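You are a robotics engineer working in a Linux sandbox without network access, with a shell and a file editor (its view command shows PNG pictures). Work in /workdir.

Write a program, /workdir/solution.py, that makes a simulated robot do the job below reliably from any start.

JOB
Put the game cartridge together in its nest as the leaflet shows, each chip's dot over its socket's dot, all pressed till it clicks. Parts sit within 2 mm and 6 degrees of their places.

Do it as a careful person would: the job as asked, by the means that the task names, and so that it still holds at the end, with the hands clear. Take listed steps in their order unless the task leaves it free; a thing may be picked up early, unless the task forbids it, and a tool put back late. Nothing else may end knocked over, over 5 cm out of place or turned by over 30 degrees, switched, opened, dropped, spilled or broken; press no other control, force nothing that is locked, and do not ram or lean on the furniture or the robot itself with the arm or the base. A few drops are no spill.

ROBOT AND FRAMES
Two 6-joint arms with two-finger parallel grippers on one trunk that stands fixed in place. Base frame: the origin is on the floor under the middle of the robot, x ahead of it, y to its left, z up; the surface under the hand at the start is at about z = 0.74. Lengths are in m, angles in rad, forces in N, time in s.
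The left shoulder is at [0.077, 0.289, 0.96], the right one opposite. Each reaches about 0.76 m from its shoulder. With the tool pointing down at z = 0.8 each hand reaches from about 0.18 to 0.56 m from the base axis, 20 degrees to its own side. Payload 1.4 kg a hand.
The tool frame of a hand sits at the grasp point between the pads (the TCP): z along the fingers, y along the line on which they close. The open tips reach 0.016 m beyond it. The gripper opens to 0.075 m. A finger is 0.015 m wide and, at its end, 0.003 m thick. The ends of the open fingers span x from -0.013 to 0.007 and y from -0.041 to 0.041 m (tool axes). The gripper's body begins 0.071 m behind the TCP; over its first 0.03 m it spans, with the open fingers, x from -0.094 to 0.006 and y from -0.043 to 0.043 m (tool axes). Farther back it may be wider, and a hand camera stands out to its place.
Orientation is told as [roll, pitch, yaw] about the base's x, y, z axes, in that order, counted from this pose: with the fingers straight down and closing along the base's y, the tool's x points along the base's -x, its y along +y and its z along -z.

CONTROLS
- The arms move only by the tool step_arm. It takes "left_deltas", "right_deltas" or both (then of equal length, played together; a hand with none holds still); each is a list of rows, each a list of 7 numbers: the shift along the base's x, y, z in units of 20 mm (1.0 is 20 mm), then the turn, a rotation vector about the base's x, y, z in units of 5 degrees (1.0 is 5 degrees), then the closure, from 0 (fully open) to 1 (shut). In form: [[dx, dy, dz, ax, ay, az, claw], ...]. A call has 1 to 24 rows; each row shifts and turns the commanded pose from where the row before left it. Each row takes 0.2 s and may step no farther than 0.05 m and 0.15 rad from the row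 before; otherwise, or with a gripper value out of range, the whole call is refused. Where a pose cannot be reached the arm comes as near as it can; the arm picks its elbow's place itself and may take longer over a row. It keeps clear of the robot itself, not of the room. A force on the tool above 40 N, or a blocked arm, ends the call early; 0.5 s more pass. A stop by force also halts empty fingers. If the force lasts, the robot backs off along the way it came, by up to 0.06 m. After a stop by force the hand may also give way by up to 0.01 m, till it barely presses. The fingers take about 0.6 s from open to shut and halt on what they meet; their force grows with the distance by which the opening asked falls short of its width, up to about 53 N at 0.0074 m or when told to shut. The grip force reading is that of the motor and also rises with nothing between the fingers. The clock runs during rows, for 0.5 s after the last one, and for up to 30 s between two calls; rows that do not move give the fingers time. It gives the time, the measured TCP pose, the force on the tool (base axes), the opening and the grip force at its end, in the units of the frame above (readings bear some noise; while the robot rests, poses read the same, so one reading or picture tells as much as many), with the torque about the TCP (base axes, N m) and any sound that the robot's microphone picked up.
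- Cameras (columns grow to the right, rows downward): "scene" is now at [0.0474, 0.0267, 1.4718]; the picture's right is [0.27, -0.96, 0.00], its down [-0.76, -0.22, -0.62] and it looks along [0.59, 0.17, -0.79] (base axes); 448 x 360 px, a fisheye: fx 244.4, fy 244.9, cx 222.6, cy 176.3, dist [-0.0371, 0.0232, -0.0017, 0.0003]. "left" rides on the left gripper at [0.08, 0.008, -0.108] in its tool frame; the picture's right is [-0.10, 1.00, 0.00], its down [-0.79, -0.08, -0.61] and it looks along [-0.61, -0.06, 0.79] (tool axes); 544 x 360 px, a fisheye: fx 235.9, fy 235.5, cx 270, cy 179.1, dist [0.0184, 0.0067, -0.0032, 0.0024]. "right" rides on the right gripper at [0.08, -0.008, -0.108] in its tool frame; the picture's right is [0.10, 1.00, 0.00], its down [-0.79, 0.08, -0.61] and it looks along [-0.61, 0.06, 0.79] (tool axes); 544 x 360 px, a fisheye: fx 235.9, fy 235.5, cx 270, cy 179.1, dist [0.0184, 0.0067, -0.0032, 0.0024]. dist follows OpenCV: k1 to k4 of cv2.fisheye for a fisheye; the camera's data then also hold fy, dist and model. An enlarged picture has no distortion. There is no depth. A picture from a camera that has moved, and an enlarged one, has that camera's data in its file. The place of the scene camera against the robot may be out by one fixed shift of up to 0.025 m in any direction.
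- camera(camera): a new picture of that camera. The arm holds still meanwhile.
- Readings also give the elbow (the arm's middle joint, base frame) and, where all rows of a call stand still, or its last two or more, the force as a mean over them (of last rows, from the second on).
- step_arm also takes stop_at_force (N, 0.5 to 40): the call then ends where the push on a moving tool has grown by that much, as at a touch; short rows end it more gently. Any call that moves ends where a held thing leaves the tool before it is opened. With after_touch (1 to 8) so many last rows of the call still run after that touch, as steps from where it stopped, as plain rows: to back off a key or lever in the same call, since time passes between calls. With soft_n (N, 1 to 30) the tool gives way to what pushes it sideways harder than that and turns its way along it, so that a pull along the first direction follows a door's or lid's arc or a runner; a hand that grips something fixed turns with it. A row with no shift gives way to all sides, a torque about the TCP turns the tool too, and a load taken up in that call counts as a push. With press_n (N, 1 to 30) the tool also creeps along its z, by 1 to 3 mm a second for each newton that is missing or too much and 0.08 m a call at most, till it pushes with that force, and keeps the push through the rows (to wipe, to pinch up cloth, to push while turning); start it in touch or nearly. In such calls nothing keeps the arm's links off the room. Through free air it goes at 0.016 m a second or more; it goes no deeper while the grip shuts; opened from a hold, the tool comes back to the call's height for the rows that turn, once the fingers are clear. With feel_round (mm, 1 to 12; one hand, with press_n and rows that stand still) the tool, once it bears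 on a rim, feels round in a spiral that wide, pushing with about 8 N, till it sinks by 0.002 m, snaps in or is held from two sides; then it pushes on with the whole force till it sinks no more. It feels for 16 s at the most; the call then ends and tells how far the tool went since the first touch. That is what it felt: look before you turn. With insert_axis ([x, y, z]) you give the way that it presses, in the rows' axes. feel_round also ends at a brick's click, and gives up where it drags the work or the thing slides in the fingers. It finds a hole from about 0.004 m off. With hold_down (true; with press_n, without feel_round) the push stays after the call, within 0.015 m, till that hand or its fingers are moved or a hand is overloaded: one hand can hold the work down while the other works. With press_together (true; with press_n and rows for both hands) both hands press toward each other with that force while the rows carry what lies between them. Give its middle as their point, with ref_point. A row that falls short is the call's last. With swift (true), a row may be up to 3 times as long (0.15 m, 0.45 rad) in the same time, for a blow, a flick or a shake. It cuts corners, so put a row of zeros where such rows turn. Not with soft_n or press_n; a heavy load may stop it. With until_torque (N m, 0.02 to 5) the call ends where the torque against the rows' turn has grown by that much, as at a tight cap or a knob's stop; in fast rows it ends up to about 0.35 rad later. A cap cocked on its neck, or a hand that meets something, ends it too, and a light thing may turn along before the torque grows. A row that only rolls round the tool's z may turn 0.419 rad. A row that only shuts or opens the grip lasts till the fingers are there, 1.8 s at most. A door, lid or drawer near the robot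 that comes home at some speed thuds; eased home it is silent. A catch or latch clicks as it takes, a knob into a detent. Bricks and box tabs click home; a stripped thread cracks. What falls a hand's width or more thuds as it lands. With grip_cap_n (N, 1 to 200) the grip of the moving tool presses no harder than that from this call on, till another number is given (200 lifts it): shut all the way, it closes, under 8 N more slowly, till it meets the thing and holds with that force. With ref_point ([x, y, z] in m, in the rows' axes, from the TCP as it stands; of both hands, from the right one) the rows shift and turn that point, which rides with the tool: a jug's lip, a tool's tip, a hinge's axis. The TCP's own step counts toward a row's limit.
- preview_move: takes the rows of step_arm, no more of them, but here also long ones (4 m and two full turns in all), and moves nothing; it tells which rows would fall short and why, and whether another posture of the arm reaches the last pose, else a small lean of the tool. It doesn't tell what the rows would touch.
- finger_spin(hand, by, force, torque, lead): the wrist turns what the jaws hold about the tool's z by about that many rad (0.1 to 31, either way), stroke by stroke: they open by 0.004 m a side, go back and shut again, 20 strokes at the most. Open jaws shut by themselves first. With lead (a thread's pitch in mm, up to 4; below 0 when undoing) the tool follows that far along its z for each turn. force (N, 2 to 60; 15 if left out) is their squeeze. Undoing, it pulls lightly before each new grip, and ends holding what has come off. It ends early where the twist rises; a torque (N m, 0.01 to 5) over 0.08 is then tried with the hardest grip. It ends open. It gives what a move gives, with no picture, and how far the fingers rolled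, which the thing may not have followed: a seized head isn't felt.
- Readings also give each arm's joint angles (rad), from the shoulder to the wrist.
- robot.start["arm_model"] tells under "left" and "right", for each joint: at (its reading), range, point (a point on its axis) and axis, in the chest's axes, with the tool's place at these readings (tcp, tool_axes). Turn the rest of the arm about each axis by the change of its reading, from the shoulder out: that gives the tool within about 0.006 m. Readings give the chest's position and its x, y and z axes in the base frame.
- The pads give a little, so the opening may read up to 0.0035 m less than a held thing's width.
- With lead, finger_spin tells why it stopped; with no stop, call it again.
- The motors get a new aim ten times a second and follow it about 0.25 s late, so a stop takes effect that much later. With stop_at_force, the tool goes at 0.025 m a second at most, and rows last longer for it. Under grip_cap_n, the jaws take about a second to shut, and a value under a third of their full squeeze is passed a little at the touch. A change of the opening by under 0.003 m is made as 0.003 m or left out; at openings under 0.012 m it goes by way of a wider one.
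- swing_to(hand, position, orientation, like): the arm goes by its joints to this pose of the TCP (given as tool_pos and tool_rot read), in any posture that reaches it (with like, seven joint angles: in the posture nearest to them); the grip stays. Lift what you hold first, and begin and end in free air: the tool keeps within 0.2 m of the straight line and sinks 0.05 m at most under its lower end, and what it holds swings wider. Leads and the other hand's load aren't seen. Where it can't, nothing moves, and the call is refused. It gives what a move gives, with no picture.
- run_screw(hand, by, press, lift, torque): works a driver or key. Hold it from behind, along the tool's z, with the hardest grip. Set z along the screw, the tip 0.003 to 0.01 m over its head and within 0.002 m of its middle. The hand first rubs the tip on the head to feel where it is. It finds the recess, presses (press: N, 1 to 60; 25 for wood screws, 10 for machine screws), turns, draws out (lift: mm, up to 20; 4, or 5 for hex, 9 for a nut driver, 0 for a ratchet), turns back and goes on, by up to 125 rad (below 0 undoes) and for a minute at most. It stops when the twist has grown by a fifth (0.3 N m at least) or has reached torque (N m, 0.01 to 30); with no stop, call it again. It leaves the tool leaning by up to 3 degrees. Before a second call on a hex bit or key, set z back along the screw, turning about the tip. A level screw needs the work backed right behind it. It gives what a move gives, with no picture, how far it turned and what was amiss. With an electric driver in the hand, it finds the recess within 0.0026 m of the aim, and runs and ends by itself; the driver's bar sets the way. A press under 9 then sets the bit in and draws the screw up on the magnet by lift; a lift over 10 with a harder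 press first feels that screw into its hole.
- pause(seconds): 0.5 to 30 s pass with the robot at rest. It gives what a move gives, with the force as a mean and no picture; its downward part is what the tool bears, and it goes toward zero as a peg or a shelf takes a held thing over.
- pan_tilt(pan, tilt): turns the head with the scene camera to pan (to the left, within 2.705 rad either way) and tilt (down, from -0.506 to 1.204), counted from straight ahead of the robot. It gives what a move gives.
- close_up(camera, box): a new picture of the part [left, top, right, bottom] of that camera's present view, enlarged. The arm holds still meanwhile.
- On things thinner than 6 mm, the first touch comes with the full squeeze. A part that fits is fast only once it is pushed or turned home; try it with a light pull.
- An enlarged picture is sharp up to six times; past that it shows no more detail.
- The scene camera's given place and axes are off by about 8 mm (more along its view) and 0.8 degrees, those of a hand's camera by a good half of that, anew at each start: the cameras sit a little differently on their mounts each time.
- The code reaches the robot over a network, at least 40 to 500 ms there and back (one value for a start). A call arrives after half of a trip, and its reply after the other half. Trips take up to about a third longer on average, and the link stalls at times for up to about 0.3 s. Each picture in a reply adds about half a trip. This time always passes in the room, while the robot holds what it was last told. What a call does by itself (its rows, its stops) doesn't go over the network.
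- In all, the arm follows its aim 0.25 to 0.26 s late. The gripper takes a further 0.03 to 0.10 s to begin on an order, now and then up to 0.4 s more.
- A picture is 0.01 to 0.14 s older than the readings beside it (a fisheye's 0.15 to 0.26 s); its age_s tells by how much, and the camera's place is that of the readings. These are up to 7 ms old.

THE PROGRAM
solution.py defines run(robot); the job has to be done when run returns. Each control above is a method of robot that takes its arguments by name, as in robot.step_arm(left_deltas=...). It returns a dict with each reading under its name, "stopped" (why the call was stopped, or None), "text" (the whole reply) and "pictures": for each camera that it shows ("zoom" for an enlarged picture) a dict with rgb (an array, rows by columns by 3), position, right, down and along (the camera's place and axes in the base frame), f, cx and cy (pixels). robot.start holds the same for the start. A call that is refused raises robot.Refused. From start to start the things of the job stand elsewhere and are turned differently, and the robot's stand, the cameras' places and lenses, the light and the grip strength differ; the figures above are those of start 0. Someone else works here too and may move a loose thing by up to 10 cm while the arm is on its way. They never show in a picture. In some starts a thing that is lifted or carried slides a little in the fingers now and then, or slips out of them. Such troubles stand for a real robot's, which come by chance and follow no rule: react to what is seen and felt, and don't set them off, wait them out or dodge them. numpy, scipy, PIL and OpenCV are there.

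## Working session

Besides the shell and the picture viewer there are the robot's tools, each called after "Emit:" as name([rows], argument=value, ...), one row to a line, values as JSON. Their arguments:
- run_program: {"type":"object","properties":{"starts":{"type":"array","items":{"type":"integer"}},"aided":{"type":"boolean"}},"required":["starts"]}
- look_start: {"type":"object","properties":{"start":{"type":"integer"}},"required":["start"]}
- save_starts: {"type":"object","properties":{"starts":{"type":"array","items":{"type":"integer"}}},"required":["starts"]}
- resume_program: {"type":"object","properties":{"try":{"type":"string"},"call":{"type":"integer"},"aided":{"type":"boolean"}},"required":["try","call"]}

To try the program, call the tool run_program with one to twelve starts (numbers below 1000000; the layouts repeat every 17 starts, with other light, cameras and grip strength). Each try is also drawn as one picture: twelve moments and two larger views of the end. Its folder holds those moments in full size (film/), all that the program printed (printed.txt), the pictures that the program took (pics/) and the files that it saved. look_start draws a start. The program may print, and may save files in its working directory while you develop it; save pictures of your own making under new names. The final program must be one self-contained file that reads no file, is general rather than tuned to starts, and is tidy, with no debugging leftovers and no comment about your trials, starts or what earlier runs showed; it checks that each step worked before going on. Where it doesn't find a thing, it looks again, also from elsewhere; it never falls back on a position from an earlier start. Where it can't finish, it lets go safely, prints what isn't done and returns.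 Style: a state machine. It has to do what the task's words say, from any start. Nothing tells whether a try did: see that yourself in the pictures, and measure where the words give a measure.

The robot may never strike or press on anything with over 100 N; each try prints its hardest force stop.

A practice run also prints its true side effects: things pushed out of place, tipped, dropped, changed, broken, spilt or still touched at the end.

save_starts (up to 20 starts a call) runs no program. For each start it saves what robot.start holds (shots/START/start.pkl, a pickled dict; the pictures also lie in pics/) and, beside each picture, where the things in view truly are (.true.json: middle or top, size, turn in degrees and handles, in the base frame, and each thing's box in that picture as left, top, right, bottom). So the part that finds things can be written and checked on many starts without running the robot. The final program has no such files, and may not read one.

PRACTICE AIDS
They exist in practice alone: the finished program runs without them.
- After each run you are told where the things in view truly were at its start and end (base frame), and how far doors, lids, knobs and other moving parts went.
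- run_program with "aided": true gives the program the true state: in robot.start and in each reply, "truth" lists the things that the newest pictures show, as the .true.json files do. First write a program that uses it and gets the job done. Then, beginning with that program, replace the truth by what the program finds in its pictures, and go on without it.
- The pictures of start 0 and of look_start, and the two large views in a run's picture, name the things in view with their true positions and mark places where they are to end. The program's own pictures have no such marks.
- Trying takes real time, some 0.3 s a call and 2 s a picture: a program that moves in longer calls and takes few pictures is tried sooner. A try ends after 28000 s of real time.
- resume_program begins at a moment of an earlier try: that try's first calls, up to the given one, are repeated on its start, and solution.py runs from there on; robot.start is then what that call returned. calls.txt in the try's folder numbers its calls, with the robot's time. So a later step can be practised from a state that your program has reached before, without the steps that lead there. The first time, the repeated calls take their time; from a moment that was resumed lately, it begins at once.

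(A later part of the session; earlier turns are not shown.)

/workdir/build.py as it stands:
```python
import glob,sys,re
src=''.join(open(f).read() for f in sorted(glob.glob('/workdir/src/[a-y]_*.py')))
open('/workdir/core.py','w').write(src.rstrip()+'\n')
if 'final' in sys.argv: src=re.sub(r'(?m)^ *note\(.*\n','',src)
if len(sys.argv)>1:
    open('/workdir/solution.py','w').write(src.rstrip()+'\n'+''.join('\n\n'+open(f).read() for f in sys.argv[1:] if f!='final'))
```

```bash
cd /workdir && cat src/e_*.py
```

```text
# ---------------------------------------------------------------- what stands where

NEAR_BOX, WIDE_BOX = [180, 55, 360, 235], [130, 0, 410, 280]
UNSURE = 6.0 ** 2


def steps_within(limit, step):
    count = min(3, round(limit / step))
    return step * np.arange(-count, count + 1)


def thinned(heights, step):
    kept = []
    for height in heights:
        if not kept or height > kept[-1] + step:
            kept.append(height)
    return kept


class Trouble(Exception):
    """A step did not work."""


class Part:
    """A part of the cartridge, and what is known of its place.

    On its way down it meets its seat's rim at the height `rim` above the seat; once inside, it is
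    let go at the height `catch`, and then pressed home. It looks the same at so many `turns`.
    The pads reach `depth` (a value and its tolerance) below its top.
    """

    def __init__(self, name, shape, size, holder, seat, rim, catch, depth, turns=1, grip_offsets=(0,)):
        self.name, self.shape, self.size = name, shape, np.array(size)
        self.seat, self.rim, self.catch, self.turns = seat, rim, catch, turns
        (self.grip_depth, self.grip_play), self.grip_offsets = depth, grip_offsets
        self.likely_at = holder
        self.pose = None
        self.measured = False
        self.hand = self.in_hand = None
        self.clicked = self.seated = False

    @property
    def top(self):
        return carry(self.pose, (0, 0, self.size[2]))

    @property
    def radius(self):
        return np.hypot(*self.size[:2]) / 2

    @property
    def is_round(self):
        return self.turns > 4


def make_parts():
    """The parts in the leaflet's order. Seats are on the board, but for its own and the shell's."""
    return [
        Part("board", board_shape(), (51, 90, 1.6), BOARD_FOAM, level(0, 0, 11.5), 5.0, 3.5, (2.7, 0.55)),
        Part("game chip", chip_shape(13.86, 40.4, 16, 7.89, 17.92, 31.77), (15.8, 40.4, CHIP_HEIGHT),
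             PADS[0], level(13.5, 8, 2.6), 3.1, 1.5, (4.3, 0.7)),
        Part("save chip", chip_shape(13.86, 30.3, 12, 7.89, 12.83, 21.63), (15.8, 30.3, CHIP_HEIGHT),
             PADS[1], level(-13.5, 13, 2.6), 3.1, 1.5, (4.3, 0.7)),
        Part("lock chip", chip_shape(6.5, 20.1, 8, 4.11, 7.75), (8.2, 20.1, CHIP_HEIGHT),
             PADS[2], level(-13, -11.5, 2.6, 90), 3.1, 1.5, (4.3, 0.7)),
        Part("coin cell", cell_shape(), (19.6, 19.6, 3.1), CELL_POST, level(13, -28, 2.8), 3.6, 2.4, (3.4, 0.55),
             turns=12),
        Part("tin shield", shield_shape(), (18.1, 20.05, 5.1), SHIELD_BLOCK, level(-14, -30.5, 1.6), 2.8, 1.4,
             (4.4, 0.7), turns=2),
        Part("front shell", front_shape(), (58, 100, 12), None, level(0, 0, 13.8), 3.8, 2.2, (7.5, 1.2),
             grip_offsets=(0, -18, 18)),
    ]


class Bench:
    """The tray and its parts, and the looking that keeps their places up to date."""

    def __init__(self, robot):
        self.robot, self.tray, self.parts = robot, tray_shape(), make_parts()
        self.back_shape, self.back_pose = back_shape(), np.eye(4)
        self.arms = [Arm(robot, side) for side in ("left", "right")]
        self.head = None

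    @property
    def snaps(self):
        return sum(arm.snaps for arm in self.arms)

    @property
    def pops(self):
        return sum(arm.pops for arm in self.arms)

    def seat_of(self, part):
        """The part's place in the cartridge; of several like turns, the one nearest to how it lies."""
        board, shell = self.parts[0], self.parts[-1]
        seat = (self.back_pose if part in (board, shell) else board.pose) @ part.seat
        return max((seat @ level(0, 0, 0, 360 * k / part.turns) for k in range(part.turns)),
                   key=lambda turned: turned[:3, 0] @ part.pose[:3, 0])

    def solids(self, without=None):
        placed = [part for part in self.parts if part.pose is not None and part is not without]
        return [(self.tray, np.eye(4)), (self.back_shape, self.back_pose)] + [(part.shape, part.pose) for part in placed]

    def edges_of(self, view, shape, frame):
        edges = view.unhidden(shape, frame, self.solids())
        return Shape().include(edges, chosen=view.clear(view.project(edges.points)))

    def landmarks(self, view):
        edges = view.unhidden(mat_shape(view.camera[:3, 3]).include(self.tray), np.eye(4), self.solids())
        edges.include(view.unhidden(self.back_shape, self.back_pose, self.solids()))
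        for part in self.parts:
            if part.measured:
                edges.include(view.unhidden(part.shape, part.pose, self.solids()))
        return edges

    def enlarge(self, camera, box):
        return self.robot.close_up(camera=camera, box=box)["pictures"]["zoom"]

    # The head's camera

    def head_view(self, point, half_width):
        """An enlarged picture around a point on the tray."""
        lens = self.robot.start["pictures"]["scene"]
        ray = carry(inverse(self.head), point)
        off_axis = np.hypot(ray[0], ray[1]) + 1e-9
        middle = np.array([lens["cx"], lens["cy"]]) + lens["f"] * np.arctan2(off_axis, ray[2]) * ray[:2] / off_axis
        half = lens["f"] * half_width / np.linalg.norm(ray)
        middle = np.clip(middle, half, np.array(lens["rgb"].shape[1::-1]) - half)
        return View(self.enlarge("scene", np.r_[middle - half, middle + half].round().astype(int).tolist()), self.head)

    def find_tray(self, pan):
        self.robot.pan_tilt(pan=pan, tilt=1.08)
        picture = self.enlarge("scene", [114, 70, 334, 290])
        given = camera_pose(picture)
        ahead = given[:3, 3] + given[:3, 2] * (MAT_HEIGHT - given[2, 3]) / given[2, 2]
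        view = View(picture, inverse(pose(ahead)) @ given)
        edges = view.unhidden(back_shape().include(self.tray), np.eye(4), self.solids())
        guesses = view.search(edges, [level(0, 0, 0, yaw) for yaw in range(-44, 45, 2)], 260, 2.5)
        fits = [view.fit(edges, np.zeros(3), spread((400, 400, 20), (1, 1, 40)), guess) for guess in guesses]
        self.head = inverse(max(fits, key=lambda fit: fit.matched).motion) @ view.camera
        view = self.head_view((-25, -45, 0), 135)
        self.register(view, np.zeros(3), spread(15, 1.5))
        self.head = view.camera
        seen = given @ inverse(self.head)
        for arm in self.arms:
            arm.base = inverse(level(seen[0, 3], seen[1, 3], MAT_HEIGHT, yaw_of(seen)))
        return view.registered

    def search_tray(self, part):
        """Poses at which the head's camera sees something like the part: the likeliest first."""
        if part.radius > 40:
            middles, reach, cell = [(-55, 0, 0)], np.array([190, 290]), 2.2
        else:
            middles, reach, cell = itertools.product((-135, 30), (-210, -70, 70, 210), [0]), np.array([90, 80]), 0.9
        found = []
        for middle in middles:
            view = self.head_view(middle, reach.max() + 20)
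            self.mask_others(view, part)
            found += self.seek(view, part, middle, reach, cell)
        return [place for place, fit in sorted(found, key=lambda entry: -entry[1].matched) if fit.quality > 0.4]

    def mask_others(self, view, part):
        """Leaves the small parts out of the search for another part."""
        corners = np.array(list(itertools.product((-0.5, 0.5), (-0.5, 0.5), (0, 1))))
        for other in self.parts[1:-1]:
            if other is not part:
                view.cover(carry(pose(other.likely_at) if other.pose is None else other.pose, corners * other.size), 1)

    # The hands' cameras

    def register(self, view, centre, doubt):
        """Corrects the view's camera so that the known things lie where it shows them."""
        edges = self.landmarks(view)
        pixels, size = view.project(edges.points), view.rgb.shape[0]
        edges = Shape().include(edges, chosen=(np.abs(pixels - size / 2) < 0.6 * size).all(1))
        inside = Shape().include(edges, chosen=view.clear(view.project(edges.points)))
        fit, rich = view.fit(edges, centre, doubt), len(inside.points) > 80
        for slack, good_enough in (0, 0.7 if np.trace(doubt) < 4 else 2), (4, 0.6 * rich), (12, 0.55 * rich):
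            if fit.quality < good_enough:
                wider = doubt + spread(slack, slack / 4)
                reach, rise, yaw = np.sqrt([wider[0, 0] + wider[1, 1], wider[2, 2], wider[5, 5]])
                guesses = [twist(np.array([0, 0, z, 0, 0, a]), centre)
                           for z in steps_within(2 * rise, 5) for a in steps_within(2 * yaw, 0.03)]
                for guess in view.search(inside, guesses, 6 + 3 * reach, 1.0 if reach < 10 else 1.5):
                    other = view.fit(edges, centre, wider, guess, (14, 10, 7, 5, 4, 3, 2, 2))
                    fit = other if other.matched > fit.matched else fit
        view.registered = fit.quality > 0.45 and (rich or np.trace(doubt) < UNSURE)
        if view.registered:
            view.camera = inverse(fit.motion) @ view.camera
        return fit

    def calibrate(self, arm):
        """Finds where the hand's camera sits, from the fingers in its picture."""
        picture, upright = self.enlarge(arm.side, NEAR_BOX), pose(axes=DOWN)
        view = View(picture, upright @ inverse(arm.chain.forward(arm.angles)[0]) @ camera_pose(picture))
        edges = Shape().include(fingers_shape(arm.opening), upright)
        guesses = view.search(edges, [pose((0, 0, z)) for z in range(-16, 17, 4)], 22, 0.7)
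        fit = max((view.fit(edges, np.zeros(3), spread(8, 0.5), guess) for guess in guesses),
                  key=lambda fit: fit.matched)
        note("mount", fit.quality)
        if fit.quality > 0.6:
            arm.camera = upright @ inverse(fit.motion) @ view.camera

    def look(self, arm, box=NEAR_BOX):
        """A picture from the hand, which corrects the hand's place if it shows known things."""
        doubt = arm.expect()
        if box is NEAR_BOX and np.trace(doubt) > UNSURE:
            self.look(arm, WIDE_BOX)
            doubt = arm.expect()
        tips = arm.tips
        view = View(self.enlarge(arm.side, box), tips @ arm.camera)
        for side, heights in itertools.product((-1, 1), ((-0.3, 27), (27, 85))):
            view.cover(carry(tips, finger_corners(side, arm.opening, heights)))
        view.cover(carry(tips, list(itertools.product((7, -90), (-65, 65), (-80, -100)))))
        self.carry_along(arm)
        fit = self.register(view, tips[:3, 3], doubt)
        if view.registered:
            arm.correct(view.camera @ inverse(arm.camera), fit.information)
            self.carry_along(arm)
        return view

    def carry_along(self, arm):
        for part in self.parts:
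            if part.hand is arm:
                part.pose = arm.tips @ part.in_hand

    def refit(self, view, part, doubt):
        """Corrects a part's pose within the doubt. Tells how well it then matches the picture."""
        fit = view.fit(self.edges_of(view, part.shape, part.pose), part.top, doubt)
        if fit.quality > 0.4:
            part.pose = fit.motion @ part.pose
        return fit.quality

    def follow_cartridge(self, view):
        """The back shell has some play in the nest, and takes the fitted parts with it."""
        fitted = [part for part in self.parts if part.seated]
        edges = self.edges_of(view, self.back_shape, self.back_pose)
        for part in fitted:
            edges.include(self.edges_of(view, part.shape, part.pose))
        middle, play = self.parts[0].seat[:3, 3], spread((0.5, 0.5, 0.01), (0.01, 0.01, 0.4))
        cartridge = view.fit(edges, middle, play)
        nest = view.fit(self.edges_of(view, self.tray, np.eye(4)), middle, play)
        if min(nest.matched, cartridge.matched) > 80:
            shift = inverse(nest.motion) @ cartridge.motion
            view.camera = inverse(nest.motion) @ view.camera
            self.back_pose = shift @ self.back_pose
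            for part in fitted:
                part.pose = shift @ part.pose
        note("back", nest.matched, cartridge.matched, gap(self.back_pose, np.eye(4))[[0, 1, 5]] * U[[0, 1, 5]])

    def lies_in_seat(self, view, part):
        """Whether the part lies inside its seat's rim. If so, its pose is corrected."""
        seat, before = self.seat_of(part), part.pose
        play = 0.1 if part.clicked else 0.3
        fits = []
        for height in 0, part.catch, part.rim:
            part.pose = raised(seat, height)
            edges = self.edges_of(view, part.shape, part.pose)
            fits.append((view.fit(edges, part.top, spread((play, play, 1.5), (1, 1, 1))), part.pose))
        best, start = max(fits, key=lambda entry: entry[0].quality)
        turns = [twist(np.r_[0, 0, 0, 0, 0, yaw * DEG], part.top) for yaw in range(-15, 16, 5)]
        for guess in [] if part.clicked else view.search(edges, turns, 9, 0.6):
            other = view.fit(edges, part.top, spread((5, 5, 1), (3, 3, 8)), guess)
            if other.quality > best.quality + 0.15:
                best, start = other, part.pose
        offset = gap(best.motion @ start, seat)
        note("rest", best.quality, offset * U, part.clicked)
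        inside = (best.quality > 0.45 and np.hypot(*offset[:2]) < 1.3 and offset[2] < part.rim
                  and np.hypot(*offset[3:5]) < 7 * DEG and (abs(offset[5]) < 5 * DEG or part.is_round))
        part.pose = best.motion @ start if inside else before
        return inside

    def levels_near(self, point, reach, without):
        """The heights of what a part could lie on near this point."""
        inside = np.minimum(point[:2] - MAT_LOW, MAT_HIGH - point[:2]).min()
        heights = {height for height, near in ((0, inside > -reach), (TABLE, inside < reach)) if near}
        for shape, place in self.solids(without):
            local = carry(inverse(place), point)[:2]
            near = (np.maximum(shape.boxes[:, 0, :2] - local, local - shape.boxes[:, 1, :2]) < reach).all(1)
            heights |= set(np.round(place[2, 3] + shape.boxes[near, 1, 2], 1))
        return sorted(height for height in heights if height < 30)

    def find_near(self, view, part, point, reach):
        """The part's pose near a point and how well it matches: level, unless a tilt fits far better."""
        point = np.array(point, float)
        found = []
        for height in thinned(self.levels_near(point, reach, part), 2.5):
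            found += self.seek(view, part, np.r_[point[:2], height], reach, 0.6 if part.radius < 40 else 1.0)
        found.sort(key=lambda entry: -entry[1].matched)
        if not found:
            return None, 0.0
        place, best = found[0]
        for holder in PADS + (BOARD_FOAM, CELL_POST, SHIELD_BLOCK):
            if np.linalg.norm(place[:3, 3] - holder) < 5 and best.quality > 0.5:
                return self.lay_on(view, part, place, holder[2])
        heights = self.levels_near(place[:3, 3], part.radius, part)
        place, quality = max((self.lay_on(view, part, place, height) for height in heights), key=lambda entry: entry[1])
        if len(heights) > 1:
            loose = [self.settle(view, part, start, spread((3, 3, 2), (6, 6, 5)), (12, 9, 7, 5, 4, 3, 2, 2))
                     for start, _ in found[:4]]
            tilted, gain = max(loose, key=lambda entry: entry[1])
            note("tilted", quality, gain, tilt_of(tilted), tilted[:3, 3])
            if gain > quality + 0.12:
                return tilted, gain
        return place, quality

    def lay_on(self, view, part, place, height):
        """The pose and match of the part if it lies level at this height, on the same line of sight."""
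        top, eye = carry(place, (0, 0, part.size[2])), view.camera[:3, 3]
        top = eye + (top - eye) * (height + part.size[2] - eye[2]) / (top[2] - eye[2])
        return self.settle(view, part, level(*top[:2], height, yaw_of(place)), spread((2, 2, 0.05), (0.05, 0.05, 3)))

    def settle(self, view, part, place, doubt, reaches=(5, 4, 3, 2, 2)):
        edges = view.unhidden(part.shape, place, [(part.shape, place)])
        fit = view.fit(edges, carry(place, (0, 0, part.size[2])), doubt, reaches=reaches)
        return fit.motion @ place, fit.matched / max(fit.seen, 0.6 * len(edges.points))

    def seek(self, view, part, point, reach, cell):
        """Poses of a level part near a point, turned any way, with their fits: the best first."""
        frame = pose(point)
        edges = Shape().include(part.shape, frame)
        step = min(6, np.degrees(2.5 * cell / (part.size[1] / 2)))
        guesses = [frame @ level(0, 0, 0, yaw) @ inverse(frame) for yaw in np.arange(0, 360 / part.turns, step)]
        found = []
        for guess in view.search(edges, guesses, reach, cell, 4):
            place = guess @ frame
            fit = view.fit(view.unhidden(part.shape, place, [(part.shape, place)]), place[:3, 3],
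                           spread((3, 3, 0.3), (0.3, 0.3, 5)), reaches=(5, 4, 3, 2, 2))
            found.append((fit.motion @ place, fit))
        return sorted(found, key=lambda entry: -entry[1].matched)
```

```bash
cd /workdir && cat src/f_*.py t3.py
```

```text
# ---------------------------------------------------------------- choosing grips and ways

PITCHES = range(-20, 46, 5)
TRAVEL_HEIGHT = 42.0
RELAY_COST = 3.0


def tips_on(point, yaw_deg, pitch_deg, depth, most_ahead=np.inf):
    """The hand that reaches the depth below a point, with the dipped part of its pads round it.

    Leaning pads dip with one corner; that lies at most so far ahead of the point.
    """
    x, height = np.mgrid[-16:PAD_HALF_WIDTH:0.2, -PAD_REACH:12:0.2].reshape(2, -1)
    outline = x > np.minimum(-PAD_HALF_WIDTH, finger_section(0)[0] - 0.842 * height)
    pad = carry(hand_pose((0, 0, 0), 0, pitch_deg), np.c_[x, 0 * x, -height][outline])
    corner = pad[pad[:, 2].argmin()]
    middle = pad[pad[:, 2] < corner[2] + depth, 0].mean()
    if abs(pitch_deg) > 7:
        middle = np.clip(middle, corner[0] - most_ahead, corner[0] + most_ahead)
    return level(*point, yaw_deg) @ hand_pose((-middle, 0, -corner[2] - depth), 0, pitch_deg)


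def hand_points(opening):
    """Points on the fingers, the gripper's body, the wrist and the camera."""
    points = []
    for side, height in itertools.product((-1, 1), (-PAD_REACH, 0, 2, 4, 7, 11, 18, 27, 50)):
        back, inner, outer = finger_section(max(height, 0))
        for x in np.linspace(back, FINGER_FRONT, 7 if height < 12 else 3):
            points += [(x, side * (opening / 2 + y), -height) for y in (inner, outer)]
    points += itertools.product((-94, -44, 6), (-55, 0, 55), (-87, -130))
    points += itertools.product((-85, -5), (-35, 35), (-190, -260))
    points += itertools.product((65, 105), (-30, 30), (-100, -135))
    return np.array(points)


class Grip:
    """A way for one arm to hold a part: the fingertips' pose in the part's frame."""

    def __init__(self, arm, tips, width, cost=0.0):
        self.arm, self.tips, self.width, self.cost = arm, tips, width, cost


def grip_on(part):
    """The grip that the part is held with, if it is."""
    return part.hand and Grip(part.hand, inverse(part.in_hand), part.hand.opening)


class Planner:
    def __init__(self, bench):
        self.bench = bench
        self.failed_poses = []

    def grips(self, part):
        grips = []
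        for yaw, pitch, offset in itertools.product((0, 90, 180, 270), PITCHES, part.grip_offsets):
            width = part.size[1 - yaw // 90 % 2]
            if width < FULL_OPENING - 12:
                depth = part.grip_depth + min(abs(pitch) / 20, 1.4 if part.is_round else 0.8)
                tips = tips_on((0, offset, part.size[2]), yaw, pitch, depth, 3 if part.is_round else np.inf)
                cost = (pitch / 25) ** 2 + abs(offset) / 15 + (width < 12)
                grips += [Grip(arm, tips, width, cost) for arm in self.bench.arms]
        return grips

    def blocked(self, frames, opening, part=None, margin=0.3):
        """Whether the hand, at each of these poses, would meet something other than the part."""
        points = hand_points(opening) @ np.swapaxes(frames[:, :3, :3], 1, 2) + frames[:, None, :3, 3]
        x, y, z = np.moveaxis(points, 2, 0)
        over_mat = ((points[..., :2] > MAT_LOW) & (points[..., :2] < MAT_HIGH)).all(2)
        hit = z < np.where(over_mat, 0, TABLE) - 0.5
        hit |= (x > LEAFLET_FOOT + LEAFLET_LEAN * z - 6 - 3 * margin) & (np.abs(y) < 220) & (z < 270)
        for shape, place in self.bench.solids(without=part):
            local = carry(inverse(place), points)
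            for low, high in shape.boxes:
                hit |= ((local > low - margin) & (local < high + (margin, margin, -0.3))).all(2)
        return hit.any(1)

    def crowding(self, frames, opening, part):
        """What it costs to work close to other things; infinite where the hand does not fit."""
        return np.where(self.blocked(frames, opening, part), np.inf, self.blocked(frames, opening, part, 2.2) * 0.7)

    def room(self, tips, width, part, give=0.0):
        """By how much the fingers can open around a part, if the hand may give way aside by this share of it."""
        def fits(room):
            frames = np.array([tips @ pose((0, side * give * room, 0)) for side in (-1, 0, 1)])
            return not self.blocked(frames, width + room, part, 0.5 if give else 1).all()

        return max([3.5] + [room for room in (5, 7, 10) if fits(room)])

    def strain(self, arm, frames):
        """What it costs the arm to work at each of these poses; infinite out of its reach."""
        cost = np.zeros(len(frames))
        for height in 0, 20:
            angles, reached = arm.solve(raised(frames, height))
            room = np.minimum(angles - arm.chain.low, arm.chain.high - angles) / (0.15, 0.15, 0.45, 0.15, 0.15, 0.15)
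            cost += np.where(reached, 1.2 * (np.maximum(0, 1 - room) ** 2).sum(1), np.inf)
        for failed in (frame for other, frame in self.failed_poses if other is arm):
            near = np.linalg.norm(frames[:, :2, 3] - failed[:2, 3], axis=1) < 25
            cost += 0.6 * near * ((frames[:, :3, :3] * failed[:3, :3]).sum((1, 2)) > 1 + 2 * np.cos(12 * DEG))
        return cost

    def costs(self, part, grips, places):
        """For each grip and each place of the part: the cost, and which of its like turns is meant."""
        turned = np.array([[place @ level(0, 0, 0, 360 * k / part.turns) for k in range(part.turns)] for place in places])
        costs = np.zeros((len(grips), len(places), part.turns))
        for arm, width in {(grip.arm, grip.width) for grip in grips}:
            chosen = [k for k, grip in enumerate(grips) if (grip.arm, grip.width) == (arm, width)]
            frames = np.array([turned @ grips[k].tips for k in chosen]).reshape(-1, 4, 4)
            cost = self.strain(arm, frames)
            open_to = np.flatnonzero(np.isfinite(cost))
            cost[open_to] += self.crowding(frames[open_to], width + 3.5, part)
            costs[chosen] = cost.reshape(len(chosen), len(places), part.turns)
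        costs += np.array([grip.cost for grip in grips])[:, None, None] / 2
        return costs.min(2), turned[np.arange(len(places)), costs.argmin(2)]

    def relay_places(self, part):
        """Level places, turned every way, where the part may be put down to be taken anew."""
        others = [carry(place, box) for shape, place in self.bench.solids(without=part)
                  for low, high in shape.boxes for box in [list(itertools.product(*zip(low, high)))]]
        low, high = np.min(others, 1)[:, :2], np.max(others, 1)[:, :2]
        room = part.radius + 6
        spots = [(x, y, 0) for x, y in itertools.product((-120, -75), range(-175, 176, 35))
                 if np.linalg.norm(np.maximum(0, np.maximum(low - (x, y), (x, y) - high)), axis=1).min() > max(room, 28)]
        spots = sorted(spots, key=lambda spot: np.linalg.norm(spot))[:6]
        if part.size[2] == CHIP_HEIGHT:
            taken = [other.likely_at if other.pose is None else other.pose[:3, 3]
                     for other in self.bench.parts if other is not part]
            spots += [pad for pad in PADS if all(
                point is None or np.linalg.norm(np.subtract(point, pad)[:2]) > 45 for point in taken)]
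        return [level(*spot, yaw) for spot in spots for yaw in range(0, 360 // part.turns, 30)]

    def resting_place(self, part, held):
        """A free place that the hand can bring the part to."""
        costs, poses = self.costs(part, [held], self.relay_places(part))
        if not np.isfinite(costs.min()):
            raise Trouble("there is no free place in reach")
        return poses[0, costs.argmin()]

    def route(self, part, seat, held=None):
        """The first leg of the best way to the seat: a grip, the part's pose in it, and where it goes."""
        grips = self.grips(part) + ([held] if held else [])
        places = [part.pose, seat]
        for widen in False, True:
            if widen:
                places += self.relay_places(part)
            costs, poses = self.costs(part, grips, places)
            if held:
                costs[:, 0] = np.inf
                costs[-1, 0] = 0
            legs = (costs[:, :, None] + costs[:, None]).min(0)
            detour = np.array([np.linalg.norm(place[:3, 3] - part.pose[:3, 3]) / 400 for place in places])
            rest = np.full(len(places), np.inf)
            for _ in range(3):
                rest[1] = 0
                rest = RELAY_COST + detour + (legs + rest).min(1)
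            rest[:2] = np.inf, 0
            totals = costs[:, :1] + costs + rest
            if totals.min() < RELAY_COST + 1:
                break
        if not np.isfinite(totals.min()):
            raise Trouble("no arm can bring it to its seat")
        grip, place = np.unravel_index(totals.argmin(), totals.shape)
        return grips[grip], poses[grip, 0], poses[grip, place], place == 1

    def viewpoint(self, point, height, arms, avoid_yaws=()):
        """One of the arms (the first by choice) and a pose from which its camera sees the point."""
        choices = list(itertools.product(range(-120, 121, 30), range(-15, 46, 10)))
        frames = np.array([hand_pose(np.add(point, (0, 0, height)), *choice) @ pose((-0.25 * height, 0, 0))
                           for choice in choices])
        barred = self.blocked(frames, FULL_OPENING)
        costs = np.array([self.strain(arm, frames) + np.where(barred, np.inf, rank) + [
            (pitch / 20) ** 2 + abs(yaw - yaw_of(arm.tips)) / 200 + 3 * any(abs(yaw - other) < 50 for other in avoid_yaws)
            for yaw, pitch in choices] for rank, arm in enumerate(arms)])
        if not np.isfinite(costs.min()):
            raise Trouble("no hand gets there to look")
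        arm, choice = np.unravel_index(costs.argmin(), costs.shape)
        return arms[arm], frames[choice]

    def pressing_pose(self, part, seat, arms):
        """One of the arms (the first by choice) and a pose with its shut fingers on the seated part."""
        choices = list(itertools.product(range(-180, 180, 15), PITCHES))
        frames = np.array([tips_on(carry(seat, (0, 0, part.size[2])), *choice, 0.3) for choice in choices])
        crowding = self.crowding(frames, 0, part)
        costs = np.array([self.strain(arm, frames) + crowding + 3 * rank + [
            (pitch / 20) ** 2 + abs(yaw - yaw_of(arm.tips)) / 200 for yaw, pitch in choices]
            for rank, arm in enumerate(arms)])
        if not np.isfinite(costs.min()):
            raise Trouble("no hand gets there to press")
        arm, choice = np.unravel_index(costs.argmin(), costs.shape)
        return arms[arm], frames[choice]


import json,pickle,time,sys,numpy as np
import core as S
from core import *
S.note=lambda *a:0
NEST=dict(enumerate([(360,10),(360,110),(460,10),(460,-40),(510,-90),(510,10),(410,60),(360,60),(460,110),(460,60),(410,110),(460,10),(360,-40),(510,-90),(510,60),(410,60),(460,10)]))
for k in (eval('np.r_['+sys.argv[1]+']') if len(sys.argv)>1 else range(17)):
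    s=pickle.load(open(f'shots/{k}/start.pkl','rb'))
    T={t['name']:t for t in json.load(open(f'shots/{k}/pics/000_scene.true.json'))['things']}
    N=NEST[k]
    class R: start=s
    b=Bench(R());pl=Planner(b)
    for a in b.arms:a.base=inverse(level(*N,748))
    for p,y,nm in zip(b.parts,(180,0,180,90,0,0),('cartridge board','game chip','save chip','lock chip','coin cell','tin shield')): p.pose=level(*p.likely_at,T[nm]['yaw']+90+(90 if nm=='lock chip' else 0) if nm in T else y)
    f=T.get('cartridge front shell');b.parts[6].pose=level(f['centre'][0]*1e3-N[0],f['centre'][1]*1e3-N[1],0,f['yaw']+90) if f else level(-110,0,0,40)
    out=f'{k} {N} ';t=time.time()
    for p in b.parts:
        seat=b.seat_of(p)
        out+=' | '+p.name[:2]
        for _ in range(4):
            try: g,a,e,done=pl.route(p,raised(seat,p.catch))
            except Trouble as x: out+=' FAIL';break
            out+=f" {g.arm.side[0]}{g.width:.0f}:{yaw_of(a@g.tips):.0f}>{yaw_of(e@g.tips):.0f}p{np.degrees(np.arcsin(-g.tips[2,0])):.0f}"+(f'/{pl.room(raised(e@g.tips,.7),g.width,p,.3):.0f}' if done else f'@{e[0,3]:.0f},{e[1,3]:.0f}');p.pose=e
            if done:break
        p.pose=seat
    print(out,round(time.time()-t),flush=True)
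```

```bash
cd /workdir && cat src/g_*.py
```

```text
# ---------------------------------------------------------------- handling the parts

GRIP_FORCE = 30
PRESS_FORCES = 8, 16, 22, 27, 32
HOVER = 3.5


def level_axes(frame):
    return rotation((0, 0, yaw_of(frame) * DEG))


def tolerance(frame, across, along, height, tilt_deg, yaw_deg):
    """Scales a pose's error so that 1 is just good enough; x and y are the frame's, made level."""
    limits = np.array([across, along, height, tilt_deg * DEG, tilt_deg * DEG, yaw_deg * DEG])
    return np.kron(np.eye(2), level_axes(frame).T) / limits[:, None]


def squeezed(in_hand):
    """A part's pose in the hand once the pads have centred it and turned its sides square to them."""
    side = np.abs(in_hand[1, :2]).argmax()
    normal = in_hand[:3, side] * np.sign(in_hand[1, side])
    return twist(np.r_[0, -in_hand[1, 3], 0, np.cross(normal, (0, 1, 0))], in_hand[:3, 3]) @ in_hand


class Grasp:
    """How the held part lay in the hand when last measured, and how well its picture matched."""

    def __init__(self, in_hand, opening, quality):
        self.in_hand, self.opening, self.quality = in_hand, opening, quality


class Hands:
    """What a hand does with a part. One hand works at a time, and the other waits aside."""

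    def __init__(self, bench, planner):
        self.bench, self.planner = bench, planner
        self.active = None
        self.grasp = self.goal = None

    @property
    def arms(self):
        return sorted(self.bench.arms, key=lambda arm: arm is not self.active)

    # Getting about

    def rise(self, arm, height=TRAVEL_HEIGHT):
        """Straight up, or, at the end of the arm's reach, up and toward its shoulder."""
        short = height - arm.tips[2, 3]
        inward = (carry(arm.footing(), arm.chain.pivots[0]) - arm.tips[:3, 3]) * (1, 1, 0)
        goals = [pose(max(short, 12) * ((0, 0, 1) + share * inward / np.linalg.norm(inward))) @ arm.tips
                 for share in (0, 0.3, 0.6, 1)]
        return short < 4 or arm.move(goals[arm.solve(goals)[1].argmax()], speed=80)

    def park(self, arm):
        if not self.rise(arm, 110):
            self.rise(arm, 70)
        arm.move(arm.footing() @ hand_pose((270, 400 if arm.side == "left" else -400, 930), 0, 0), speed=200)
        if self.active is arm:
            self.active = None

    def go(self, arm, goal, speed):
        if not arm.move(goal, speed):
            raise Trouble("the arm did not get there")

    def travel(self, arm, goal, opening=None):
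        """To a pose over the tray, above all that stands on it, with the other arm out of the way."""
        if self.active not in (None, arm):
            self.park(self.active)
        self.active, self.goal = arm, goal
        if not (self.rise(arm) and self.rise(arm)):
            raise Trouble("the hand did not rise")
        if opening is not None:
            arm.closure = 1 - min(opening, FULL_OPENING) / FULL_OPENING
        self.go(arm, raised(goal, max(0, TRAVEL_HEIGHT - goal[2, 3])), 150)

    def sight(self, arm, box=NEAR_BOX):
        view = self.bench.look(arm, box)
        if not view.registered:
            raise Trouble("the hand's camera shows nothing known")
        return view

    def steer(self, arm, observe, limits, tries):
        """Looks and corrects till the hand is where observe() wants it. Returns the scaled error."""
        for attempt in range(tries + 1):
            wanted = gap(observe(), arm.tips)
            error = np.linalg.norm(limits @ wanted)
            note("steer", wanted * U, error)
            if error < 1 + 0.07 * attempt or attempt == tries:
                return error
            if not arm.nudge(wanted, limits):
                raise Trouble("the arm was stopped")

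    def land(self, arm, observe, limits, depth):
        """Lines the hand up on the shoulder's arc through the pose that observe() gives, and sinks past it."""
        slant = arm.slant()
        limits = limits.copy()
        limits[[0, 1, 3, 4, 5], 2] -= limits[[0, 1, 3, 4, 5]] @ slant
        goal = None

        def hover():
            nonlocal goal
            goal = observe()
            return twist(HOVER * slant, goal[:3, 3]) @ goal

        self.go(arm, raised(hover(), 1), 40)
        if self.steer(arm, hover, limits, 10) > 3:
            raise Trouble("the hand does not line up")
        arm.sink(arm.tips[2, 3] - goal[2, 3] + depth)

    # Taking a part

    def pick(self, part, grip):
        arm, bench, located = grip.arm, self.bench, part.pose

        def observe(height):
            part.pose = located
            if bench.refit(self.sight(arm, WIDE_BOX), part, spread((0.7, 0.7, 0.05), (0.05, 0.05, 0.7))) < 0.4:
                raise Trouble("it is not where it was")
            return raised(part.pose @ grip.tips, height)

        room = self.planner.room(part.pose @ grip.tips, grip.width, part)
        along, aside, clear = 1.3 if part.is_round else 1.8, max(0.6, 0.15 * room), part.grip_depth + 4.5
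        self.travel(arm, raised(part.pose @ grip.tips, 25), grip.width + room)
        self.go(arm, observe(clear + 1), 60)
        if self.steer(arm, lambda: observe(clear), tolerance(arm.tips, 2, aside, 3, 2.5, 3), 4) > 2.5:
            raise Trouble("the hand does not get over it")
        self.go(arm, part.pose @ grip.tips, 20)
        if self.steer(arm, lambda: observe(0), tolerance(arm.tips, along, aside, part.grip_play, 2.5, 3), 10) > 2:
            raise Trouble("the fingers do not get round it")
        if not self.close_on(part, grip):
            part.hand = None
            arm.set_opening(grip.width + room)
            raise Trouble("the fingers did not take it well")
        self.go(arm, raised(arm.tips, 14), 40)
        self.watch(part)

    def close_on(self, part, grip):
        """Shuts the fingers and measures how the part lies in them. Tells whether the grip is good."""
        arm, before, resting = grip.arm, grip.arm.tips, part.pose
        arm.emptied = part.measured = part.clicked = False
        arm.set_opening(0, grip_cap_n=GRIP_FORCE)
        note("closed", arm.opening, gap(before, resting @ grip.tips) * U, gap(arm.tips, before) * U)
        if abs(arm.opening + 0.8 - grip.width) > 2.5:
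            return False

        # The hand may give way as it shuts, with the part or without it, and may turn it or not.
        way = gap(arm.tips, before)[:3]
        part.hand, part.in_hand = arm, squeezed(inverse(arm.tips) @ pose(way / 2) @ resting)
        turn = gap(arm.tips @ part.in_hand, resting)[3:]
        doubt = spread((0.4, 0.1, 0.1), (0.3, 0.4, 0.4), level_axes(arm.tips))
        doubt[:3, :3] += np.outer(way, way) / 4
        doubt[3:, 3:] += np.outer(turn, turn) / 2
        quality = self.find_in_hand(self.bench.look(arm), part, doubt, 1)
        self.grasp = Grasp(part.in_hand, arm.opening, quality)
        note("grasp", quality, gap(arm.tips, part.pose @ grip.tips) * U, gap(part.pose, resting) * U)
        return quality > 0.5 and abs(gap(arm.tips, part.pose @ grip.tips)[2]) < part.grip_play + 1.1

    def find_in_hand(self, view, part, doubt, usual_quality):
        """Corrects the held part's pose within the doubt, or beyond it if it has slid. Tells how well it matches."""
        tips = part.hand.tips
        edges = self.bench.edges_of(view, part.shape, part.pose)
        fit = view.fit(edges, part.top, doubt)
        if fit.quality < 0.8 * usual_quality:
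            turns = [angle * DEG * tips[:3, 1] for angle in range(-32, 33, 8)]
            turns += [angle * DEG * tips[:3, 2] for angle in (-12, -8, -4, 4, 8, 12)]
            guesses = [twist(np.r_[0, 0, z, turn], tips[:3, 3]) for z in (-3, 0) for turn in turns]
            sliding = spread((0.7, 0.1, 4), (0.5, 3, 3), level_axes(tips))
            others = [view.fit(edges, part.top, sliding, guess) for guess in view.search(edges, guesses, 10, 0.6, 4)]
            note("SLID?", fit.quality, [round(o.quality, 2) for o in others], usual_quality)
            fit = max([fit] + [other for other in others if other.matched > 1.2 * fit.matched], key=lambda f: f.matched)
        if fit.quality > 0.35:
            part.pose = fit.motion @ part.pose
            part.in_hand = inverse(tips) @ part.pose
        return fit.quality

    def holds(self, part):
        return part.hand is not None and not part.hand.emptied and part.hand.opening > self.grasp.opening - 2.5

    def watch(self, part):
        """Looks at the part in the hand, and at what lies beyond it."""
        arm, grasp = part.hand, self.grasp
        if not self.holds(part):
            raise Trouble("it slipped out of the fingers")
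        part.in_hand = grasp.in_hand
        view = self.bench.look(arm)
        quality = self.find_in_hand(view, part, spread((0.15, 0.1, 0.15), (0.3, 0.6, 0.3), arm.tips[:3, :3]),
                                    grasp.quality)
        slide = gap(part.in_hand, grasp.in_hand)
        note("watch", quality, slide * U)
        grasp.quality = max(quality, 0.95 * grasp.quality)
        extent = np.linalg.norm(slide[:3]) + np.linalg.norm(slide[3:]) * part.size[0] / 2
        if extent > 1:
            note("SLID", slide * U)
            grasp.in_hand = part.in_hand
        if extent > 3:
            raise Trouble("it slid in the fingers")
        return view

    # Putting it down

    def let_down(self, part, seat, aside):
        """Lines the part up over its seat and lowers it. Tells whether it got inside the rim."""
        def observe():
            if not self.watch(part).registered:
                raise Trouble("the hand's camera shows nothing known")
            return pose(level_axes(arm.tips) @ (*aside, part.rim - 0.4)) @ seat @ inverse(part.in_hand)

        arm, snaps = part.hand, self.bench.snaps
        self.land(arm, observe, tolerance(seat, 0.45, 0.45, 2.5, 2, 8 if part.is_round else 26 / part.radius), 5)
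        observe()
        part.clicked = self.bench.snaps > snaps

        # The picture tells the part's distance only roughly: it may lie elsewhere on its line of sight.
        offset, ray = gap(part.pose, seat)[:3], part.top - (arm.tips @ arm.camera)[:3, 3]
        to_catch, to_rim = ((height - offset[2]) * ray / ray[2]
                            for height in (np.clip(offset[2], 0.3, part.catch), part.rim))
        against_inside = to_catch[2] ** 2 + (np.hypot(*(offset + to_catch)[:2]) / 0.7) ** 2
        against_rim = to_rim[2] ** 2 + (max(0, 1 - np.hypot(*(offset + to_rim)[:2])) / 0.4) ** 2 + 2
        note("landed", gap(part.pose, seat) * U, against_inside, against_rim)
        if part.clicked or against_inside < min(against_rim, 9):
            return True
        if part.radius < 40 and abs(to_rim[2]) < 4:
            self.grasp.in_hand = inverse(arm.tips) @ pose(0.6 * to_rim) @ part.pose
        return False

    def set_down(self, part, place):
        arm = part.hand
        for height in 14, 5:
            self.bench.look(arm, WIDE_BOX)
            self.go(arm, raised(place, height) @ inverse(part.in_hand), 50)
        self.bench.look(arm, WIDE_BOX)
        arm.move(raised(place, -4) @ inverse(part.in_hand), speed=20, free=False)
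        arm.push(3)
        registered = self.bench.look(arm, WIDE_BOX).registered
        note("set", gap(part.pose, place) * U)
        if registered and part.pose[2, 3] > place[2, 3] + 6:
            raise Trouble("something lies where it was to be put down")

    def release(self, part):
        arm = part.hand
        self.bench.carry_along(arm)
        width = self.grasp.opening + 0.8
        arm.push(0)
        arm.set_opening(max(width + self.planner.room(raised(arm.tips, 0.7), width, part, 0.3), 12.5))
        note("let go", arm.opening - width)
        part.hand, part.likely_at = None, part.pose[:3, 3]
        arm.move(raised(arm.tips, 16), speed=50)

    def press(self, part, seat):
        """Presses on a part with shut fingers, harder and harder till it clicks."""
        arm, goal = self.planner.pressing_pose(part, seat, self.arms)

        def observe():
            self.sight(arm)
            return raised(goal, part.catch)

        self.travel(arm, raised(goal, 15), 0)
        self.land(arm, observe, tolerance(goal, *np.clip(part.size[:1] / 8, 0.9, 2).repeat(2), 2.5, 3, 6), 3)
        snaps, errors = arm.snaps, arm.errors.copy()
        for force in PRESS_FORCES:
            if not arm.push(force) or arm.snaps > snaps:
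                break
        note("bore", force, arm.reading[arm.side + "_wrist_force"])
        arm.push(0)
        arm.errors = errors
        arm.move(raised(arm.tips, 16), speed=50)
        part.clicked |= arm.snaps > snaps
```

```bash
cd /workdir && cat src/h_*.py
```

```text
# ---------------------------------------------------------------- the job

SETBACKS_PER_PART = 12
LANDINGS = (0, 0), (0, 0), (0.7, 0), (-0.7, 0), (0, 0)


class Job:
    """The state machine: each state does one step, checks it and returns the next state."""

    def __init__(self, robot):
        self.robot = robot
        self.bench = Bench(robot)
        self.planner = Planner(self.bench)
        self.hands = Hands(self.bench, self.planner)
        self.part = None
        self.grip = self.place = self.to_seat = None
        self.setbacks = self.presses = self.rechecks = 0
        self.looked_from, self.candidates = [], []

    def run(self):
        state = self.survey
        while state:
            note("STATE", state.__name__, self.part and self.part.name)
            try:
                state = state()
            except (Trouble, self.robot.Refused, np.linalg.LinAlgError) as trouble:
                state = self.recover(trouble)

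    def survey(self):
        """Finds the tray, and the front shell, which may lie anywhere on it."""
        for arm in self.bench.arms:
            self.hands.park(arm)
        if not any(self.bench.find_tray(pan) for pan in (0.0, 0.3, -0.3)):
            raise Trouble("the tray is not in sight")
        shell = self.bench.parts[-1]
        for place in self.bench.search_tray(shell)[:1]:
            shell.pose, shell.likely_at = place, place[:3, 3]
        return self.calibrate

    def calibrate(self):
        """Each hand measures its camera's mount and looks at the nest."""
        for arm in self.bench.arms[::-1]:
            yaws = []
            while arm.camera is None or not self.bench.look(arm, WIDE_BOX).registered:
                if len(yaws) == 3:
                    raise Trouble(f"the {arm.side} hand's camera can't be matched to the tray")
                frame = self.planner.viewpoint((0, 0, 10), 90, [arm], yaws)[1]
                yaws.append(yaw_of(frame))
                self.hands.travel(arm, frame, FULL_OPENING)
                self.bench.calibrate(arm)
        return self.next_part

    def next_part(self):
        """Takes the next part of the leaflet. If one has popped out again, all are pressed once more."""
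        parts = self.bench.parts
        fitted = [part for part in parts if part.clicked]
        if self.bench.snaps - self.bench.pops < len(fitted) and all(part.seated for part in fitted):
            self.rechecks += 1
            for part in parts[-1:] if parts[-1].clicked else fitted:
                part.seated = False
        self.part = next((part for part in parts if not part.seated), None)
        self.setbacks = self.presses = 0
        self.looked_from, self.candidates, self.planner.failed_poses = [], [], []
        return self.locate if self.part and self.rechecks < 3 else self.withdraw

    def locate(self):
        """Looks closely where the part is likely to be."""
        part, bench = self.part, self.bench
        if part.likely_at is None:
            return self.search
        part.measured = False
        arm, frame = self.planner.viewpoint(part.likely_at, 70, self.hands.arms, self.looked_from)
        self.looked_from.append(yaw_of(frame))
        self.hands.travel(arm, frame, FULL_OPENING)
        self.hands.sight(arm, WIDE_BOX)
        view = bench.look(arm)
        bench.mask_others(view, part)
        for reach in 12, 55:
            place, quality = bench.find_near(view, part, part.likely_at, reach)
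            note("seek", reach, quality, place is not None and np.r_[place[:3, 3], yaw_of(place), tilt_of(place)])
            if quality > 0.62:
                part.pose, part.likely_at = place, place[:3, 3]
                self.looked_from, self.candidates = [], []
                near_seat = np.hypot(*gap(place, bench.seat_of(part))[:2]) < 5
                if near_seat and self.presses < 2 and bench.lies_in_seat(view, part):
                    return self.press
                return self.plan
        if len(self.looked_from) % 2 == 0:
            part.likely_at = None
        raise Trouble("it is not where it was expected")

    def search(self):
        """Looks over the whole tray with the head's camera."""
        self.part.pose = None
        if not self.candidates:
            if self.hands.active:
                self.hands.park(self.hands.active)
            self.candidates = self.bench.search_tray(self.part)[:2]
        if not self.candidates:
            raise Trouble("it is nowhere on the tray")
        self.part.likely_at, self.looked_from = self.candidates.pop(0)[:3, 3], []
        return self.locate

    def plan(self):
        """Chooses the arm and the grip, and whether the part must be put down on its way."""
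        part = self.part
        seat = raised(self.bench.seat_of(part), part.catch)
        self.grip, turned, self.place, self.to_seat = self.planner.route(part, seat, grip_on(part))
        if self.to_seat:
            self.place = raised(self.place, -part.catch)
        note("route", self.grip.arm.side, self.grip.width, yaw_of(turned @ self.grip.tips), np.degrees(np.arcsin(-self.grip.tips[2, 0])), self.to_seat, self.place[:3, 3], yaw_of(self.place @ self.grip.tips))
        if part.hand:
            return self.carry
        part.pose, part.measured = turned, True
        return self.pick

    def pick(self):
        self.hands.pick(self.part, self.grip)
        return self.carry

    def carry(self):
        part = self.part
        self.hands.travel(part.hand, raised(self.place, 25) @ inverse(part.in_hand))
        self.hands.watch(part)
        return self.insert if self.to_seat else self.set_down

    def set_down(self):
        """Puts the part down, so that it can be taken with another grip."""
        self.hands.set_down(self.part, self.place)
        self.hands.release(self.part)
        return self.locate

    def insert(self):
        part, hands = self.part, self.hands
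        hands.go(part.hand, raised(self.place, part.rim + 12) @ inverse(part.in_hand), 60)
        for attempt, aside in enumerate(LANDINGS):
            if attempt:
                hands.go(part.hand, raised(part.hand.tips, 12), 40)
            if hands.let_down(part, self.place, aside):
                break
        hands.release(part)
        self.presses = 0
        return self.inspect

    def inspect(self):
        """Measures how the part lies in its seat. All but the board must have clicked."""
        part, bench = self.part, self.bench
        part.measured = False
        view = self.hands.sight(self.hands.active)
        bench.follow_cartridge(view)
        if not bench.lies_in_seat(view, part):
            raise Trouble("it is not in its seat")
        seat = bench.seat_of(part)
        if part.clicked:
            part.pose = seat
        elif part is bench.parts[0] and part.pose[2, 3] < seat[2, 3] + 1:
            part.pose = level(*part.pose[:2, 3], seat[2, 3], yaw_of(part.pose))
        elif self.presses < 2:
            return self.press
        else:
            raise Trouble("it does not go home")
        part.measured = part.seated = True
        return self.next_part

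    def press(self):
        self.presses += 1
        self.hands.press(self.part, self.bench.seat_of(self.part))
        return self.inspect

    def recover(self, trouble):
        """Decides how to go on after a step has failed."""
        note("TROUBLE", trouble)
        part = self.part
        self.setbacks += 1
        self.planner.failed_poses.append((self.hands.active, self.hands.goal))
        if part and part.hand and not self.hands.holds(part):
            part.likely_at = part.hand.tips[:3, 3] * (1, 1, 0)
            part.hand = part.pose = None
        if self.setbacks <= SETBACKS_PER_PART:
            return self.survey if part is None else self.plan if part.hand else self.locate
        if self.setbacks == SETBACKS_PER_PART + 1:
            print(f"Giving up on {'the ' + part.name if part else 'the job'}: {trouble}.")
            return self.put_away if part and part.hand else self.withdraw
        return self.withdraw if self.setbacks == SETBACKS_PER_PART + 2 else self.report

    def put_away(self):
        """Lays down a part that could not be fitted."""
        part = self.part
        place = self.planner.resting_place(part, grip_on(part))
        self.hands.travel(part.hand, raised(place, 25) @ inverse(part.in_hand))
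        self.hands.set_down(part, place)
        return self.withdraw

    def withdraw(self):
        if self.part and self.part.hand:
            self.hands.release(self.part)
        if self.hands.active:
            self.hands.park(self.hands.active)
        return self.report

    def report(self):
        missing = [part.name for part in self.bench.parts if not part.seated]
        print("Not in place: " + ", ".join(missing) + "." if missing else "The cartridge is together.")


def run(robot):
    Job(robot).run()
```

```bash
cd /workdir && python3 build.py dev.py && (timeout 550 python3 t3.py 0,4,5,11,13)
```

```text
0 (360, 10)  | bo l51:90>-90p-0/10 | ga r40:-0>-0p-0/10 | sa r16:-90>90p-10/10 | lo l20:-0>-90p-5/10 | co r20:-0>90p-10/10 | ti r18:90>90p-10/10 | fr l58:46>-90p-0/10 2
4 (510, -90)  | bo FAIL | ga r16:-90>-90p-5/10 | sa r16:-90>90p-0/10 | lo r20:-0>-90p-5/10 | co r20:90>-90p-10/10 | ti r18:90>-90p-10/10 | fr r58:-42>90p5/10 2
5 (510, 10)  | bo FAIL | ga r40:-0>-0p25/10 | sa r30:-0>90p-0@-75,-70 l30:-90>-0p15/10 | lo l20:-0>-90p20/10 | co r20:-0>90p20/10 | ti r18:-90>90p10/10 | fr l58:4>90p-20/10 5
11 (460, 10)  | bo l51:90>-90p5/10 | ga r40:-0>-0p15/10 | sa r16:-90>90p5/10 | lo l20:-0>-90p10/10 | co r20:-0>90p10/10 | ti r18:90>90p10/10 | fr FAIL 6
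13 (510, -90)  | bo FAIL | ga r16:-90>-90p-5/10 | sa r16:-90>90p-0/10 | lo r20:-0>-90p-5/10 | co r20:90>-90p-10/10 | ti r18:90>-90p-10/10 | fr r58:90>90p30/10 2
```

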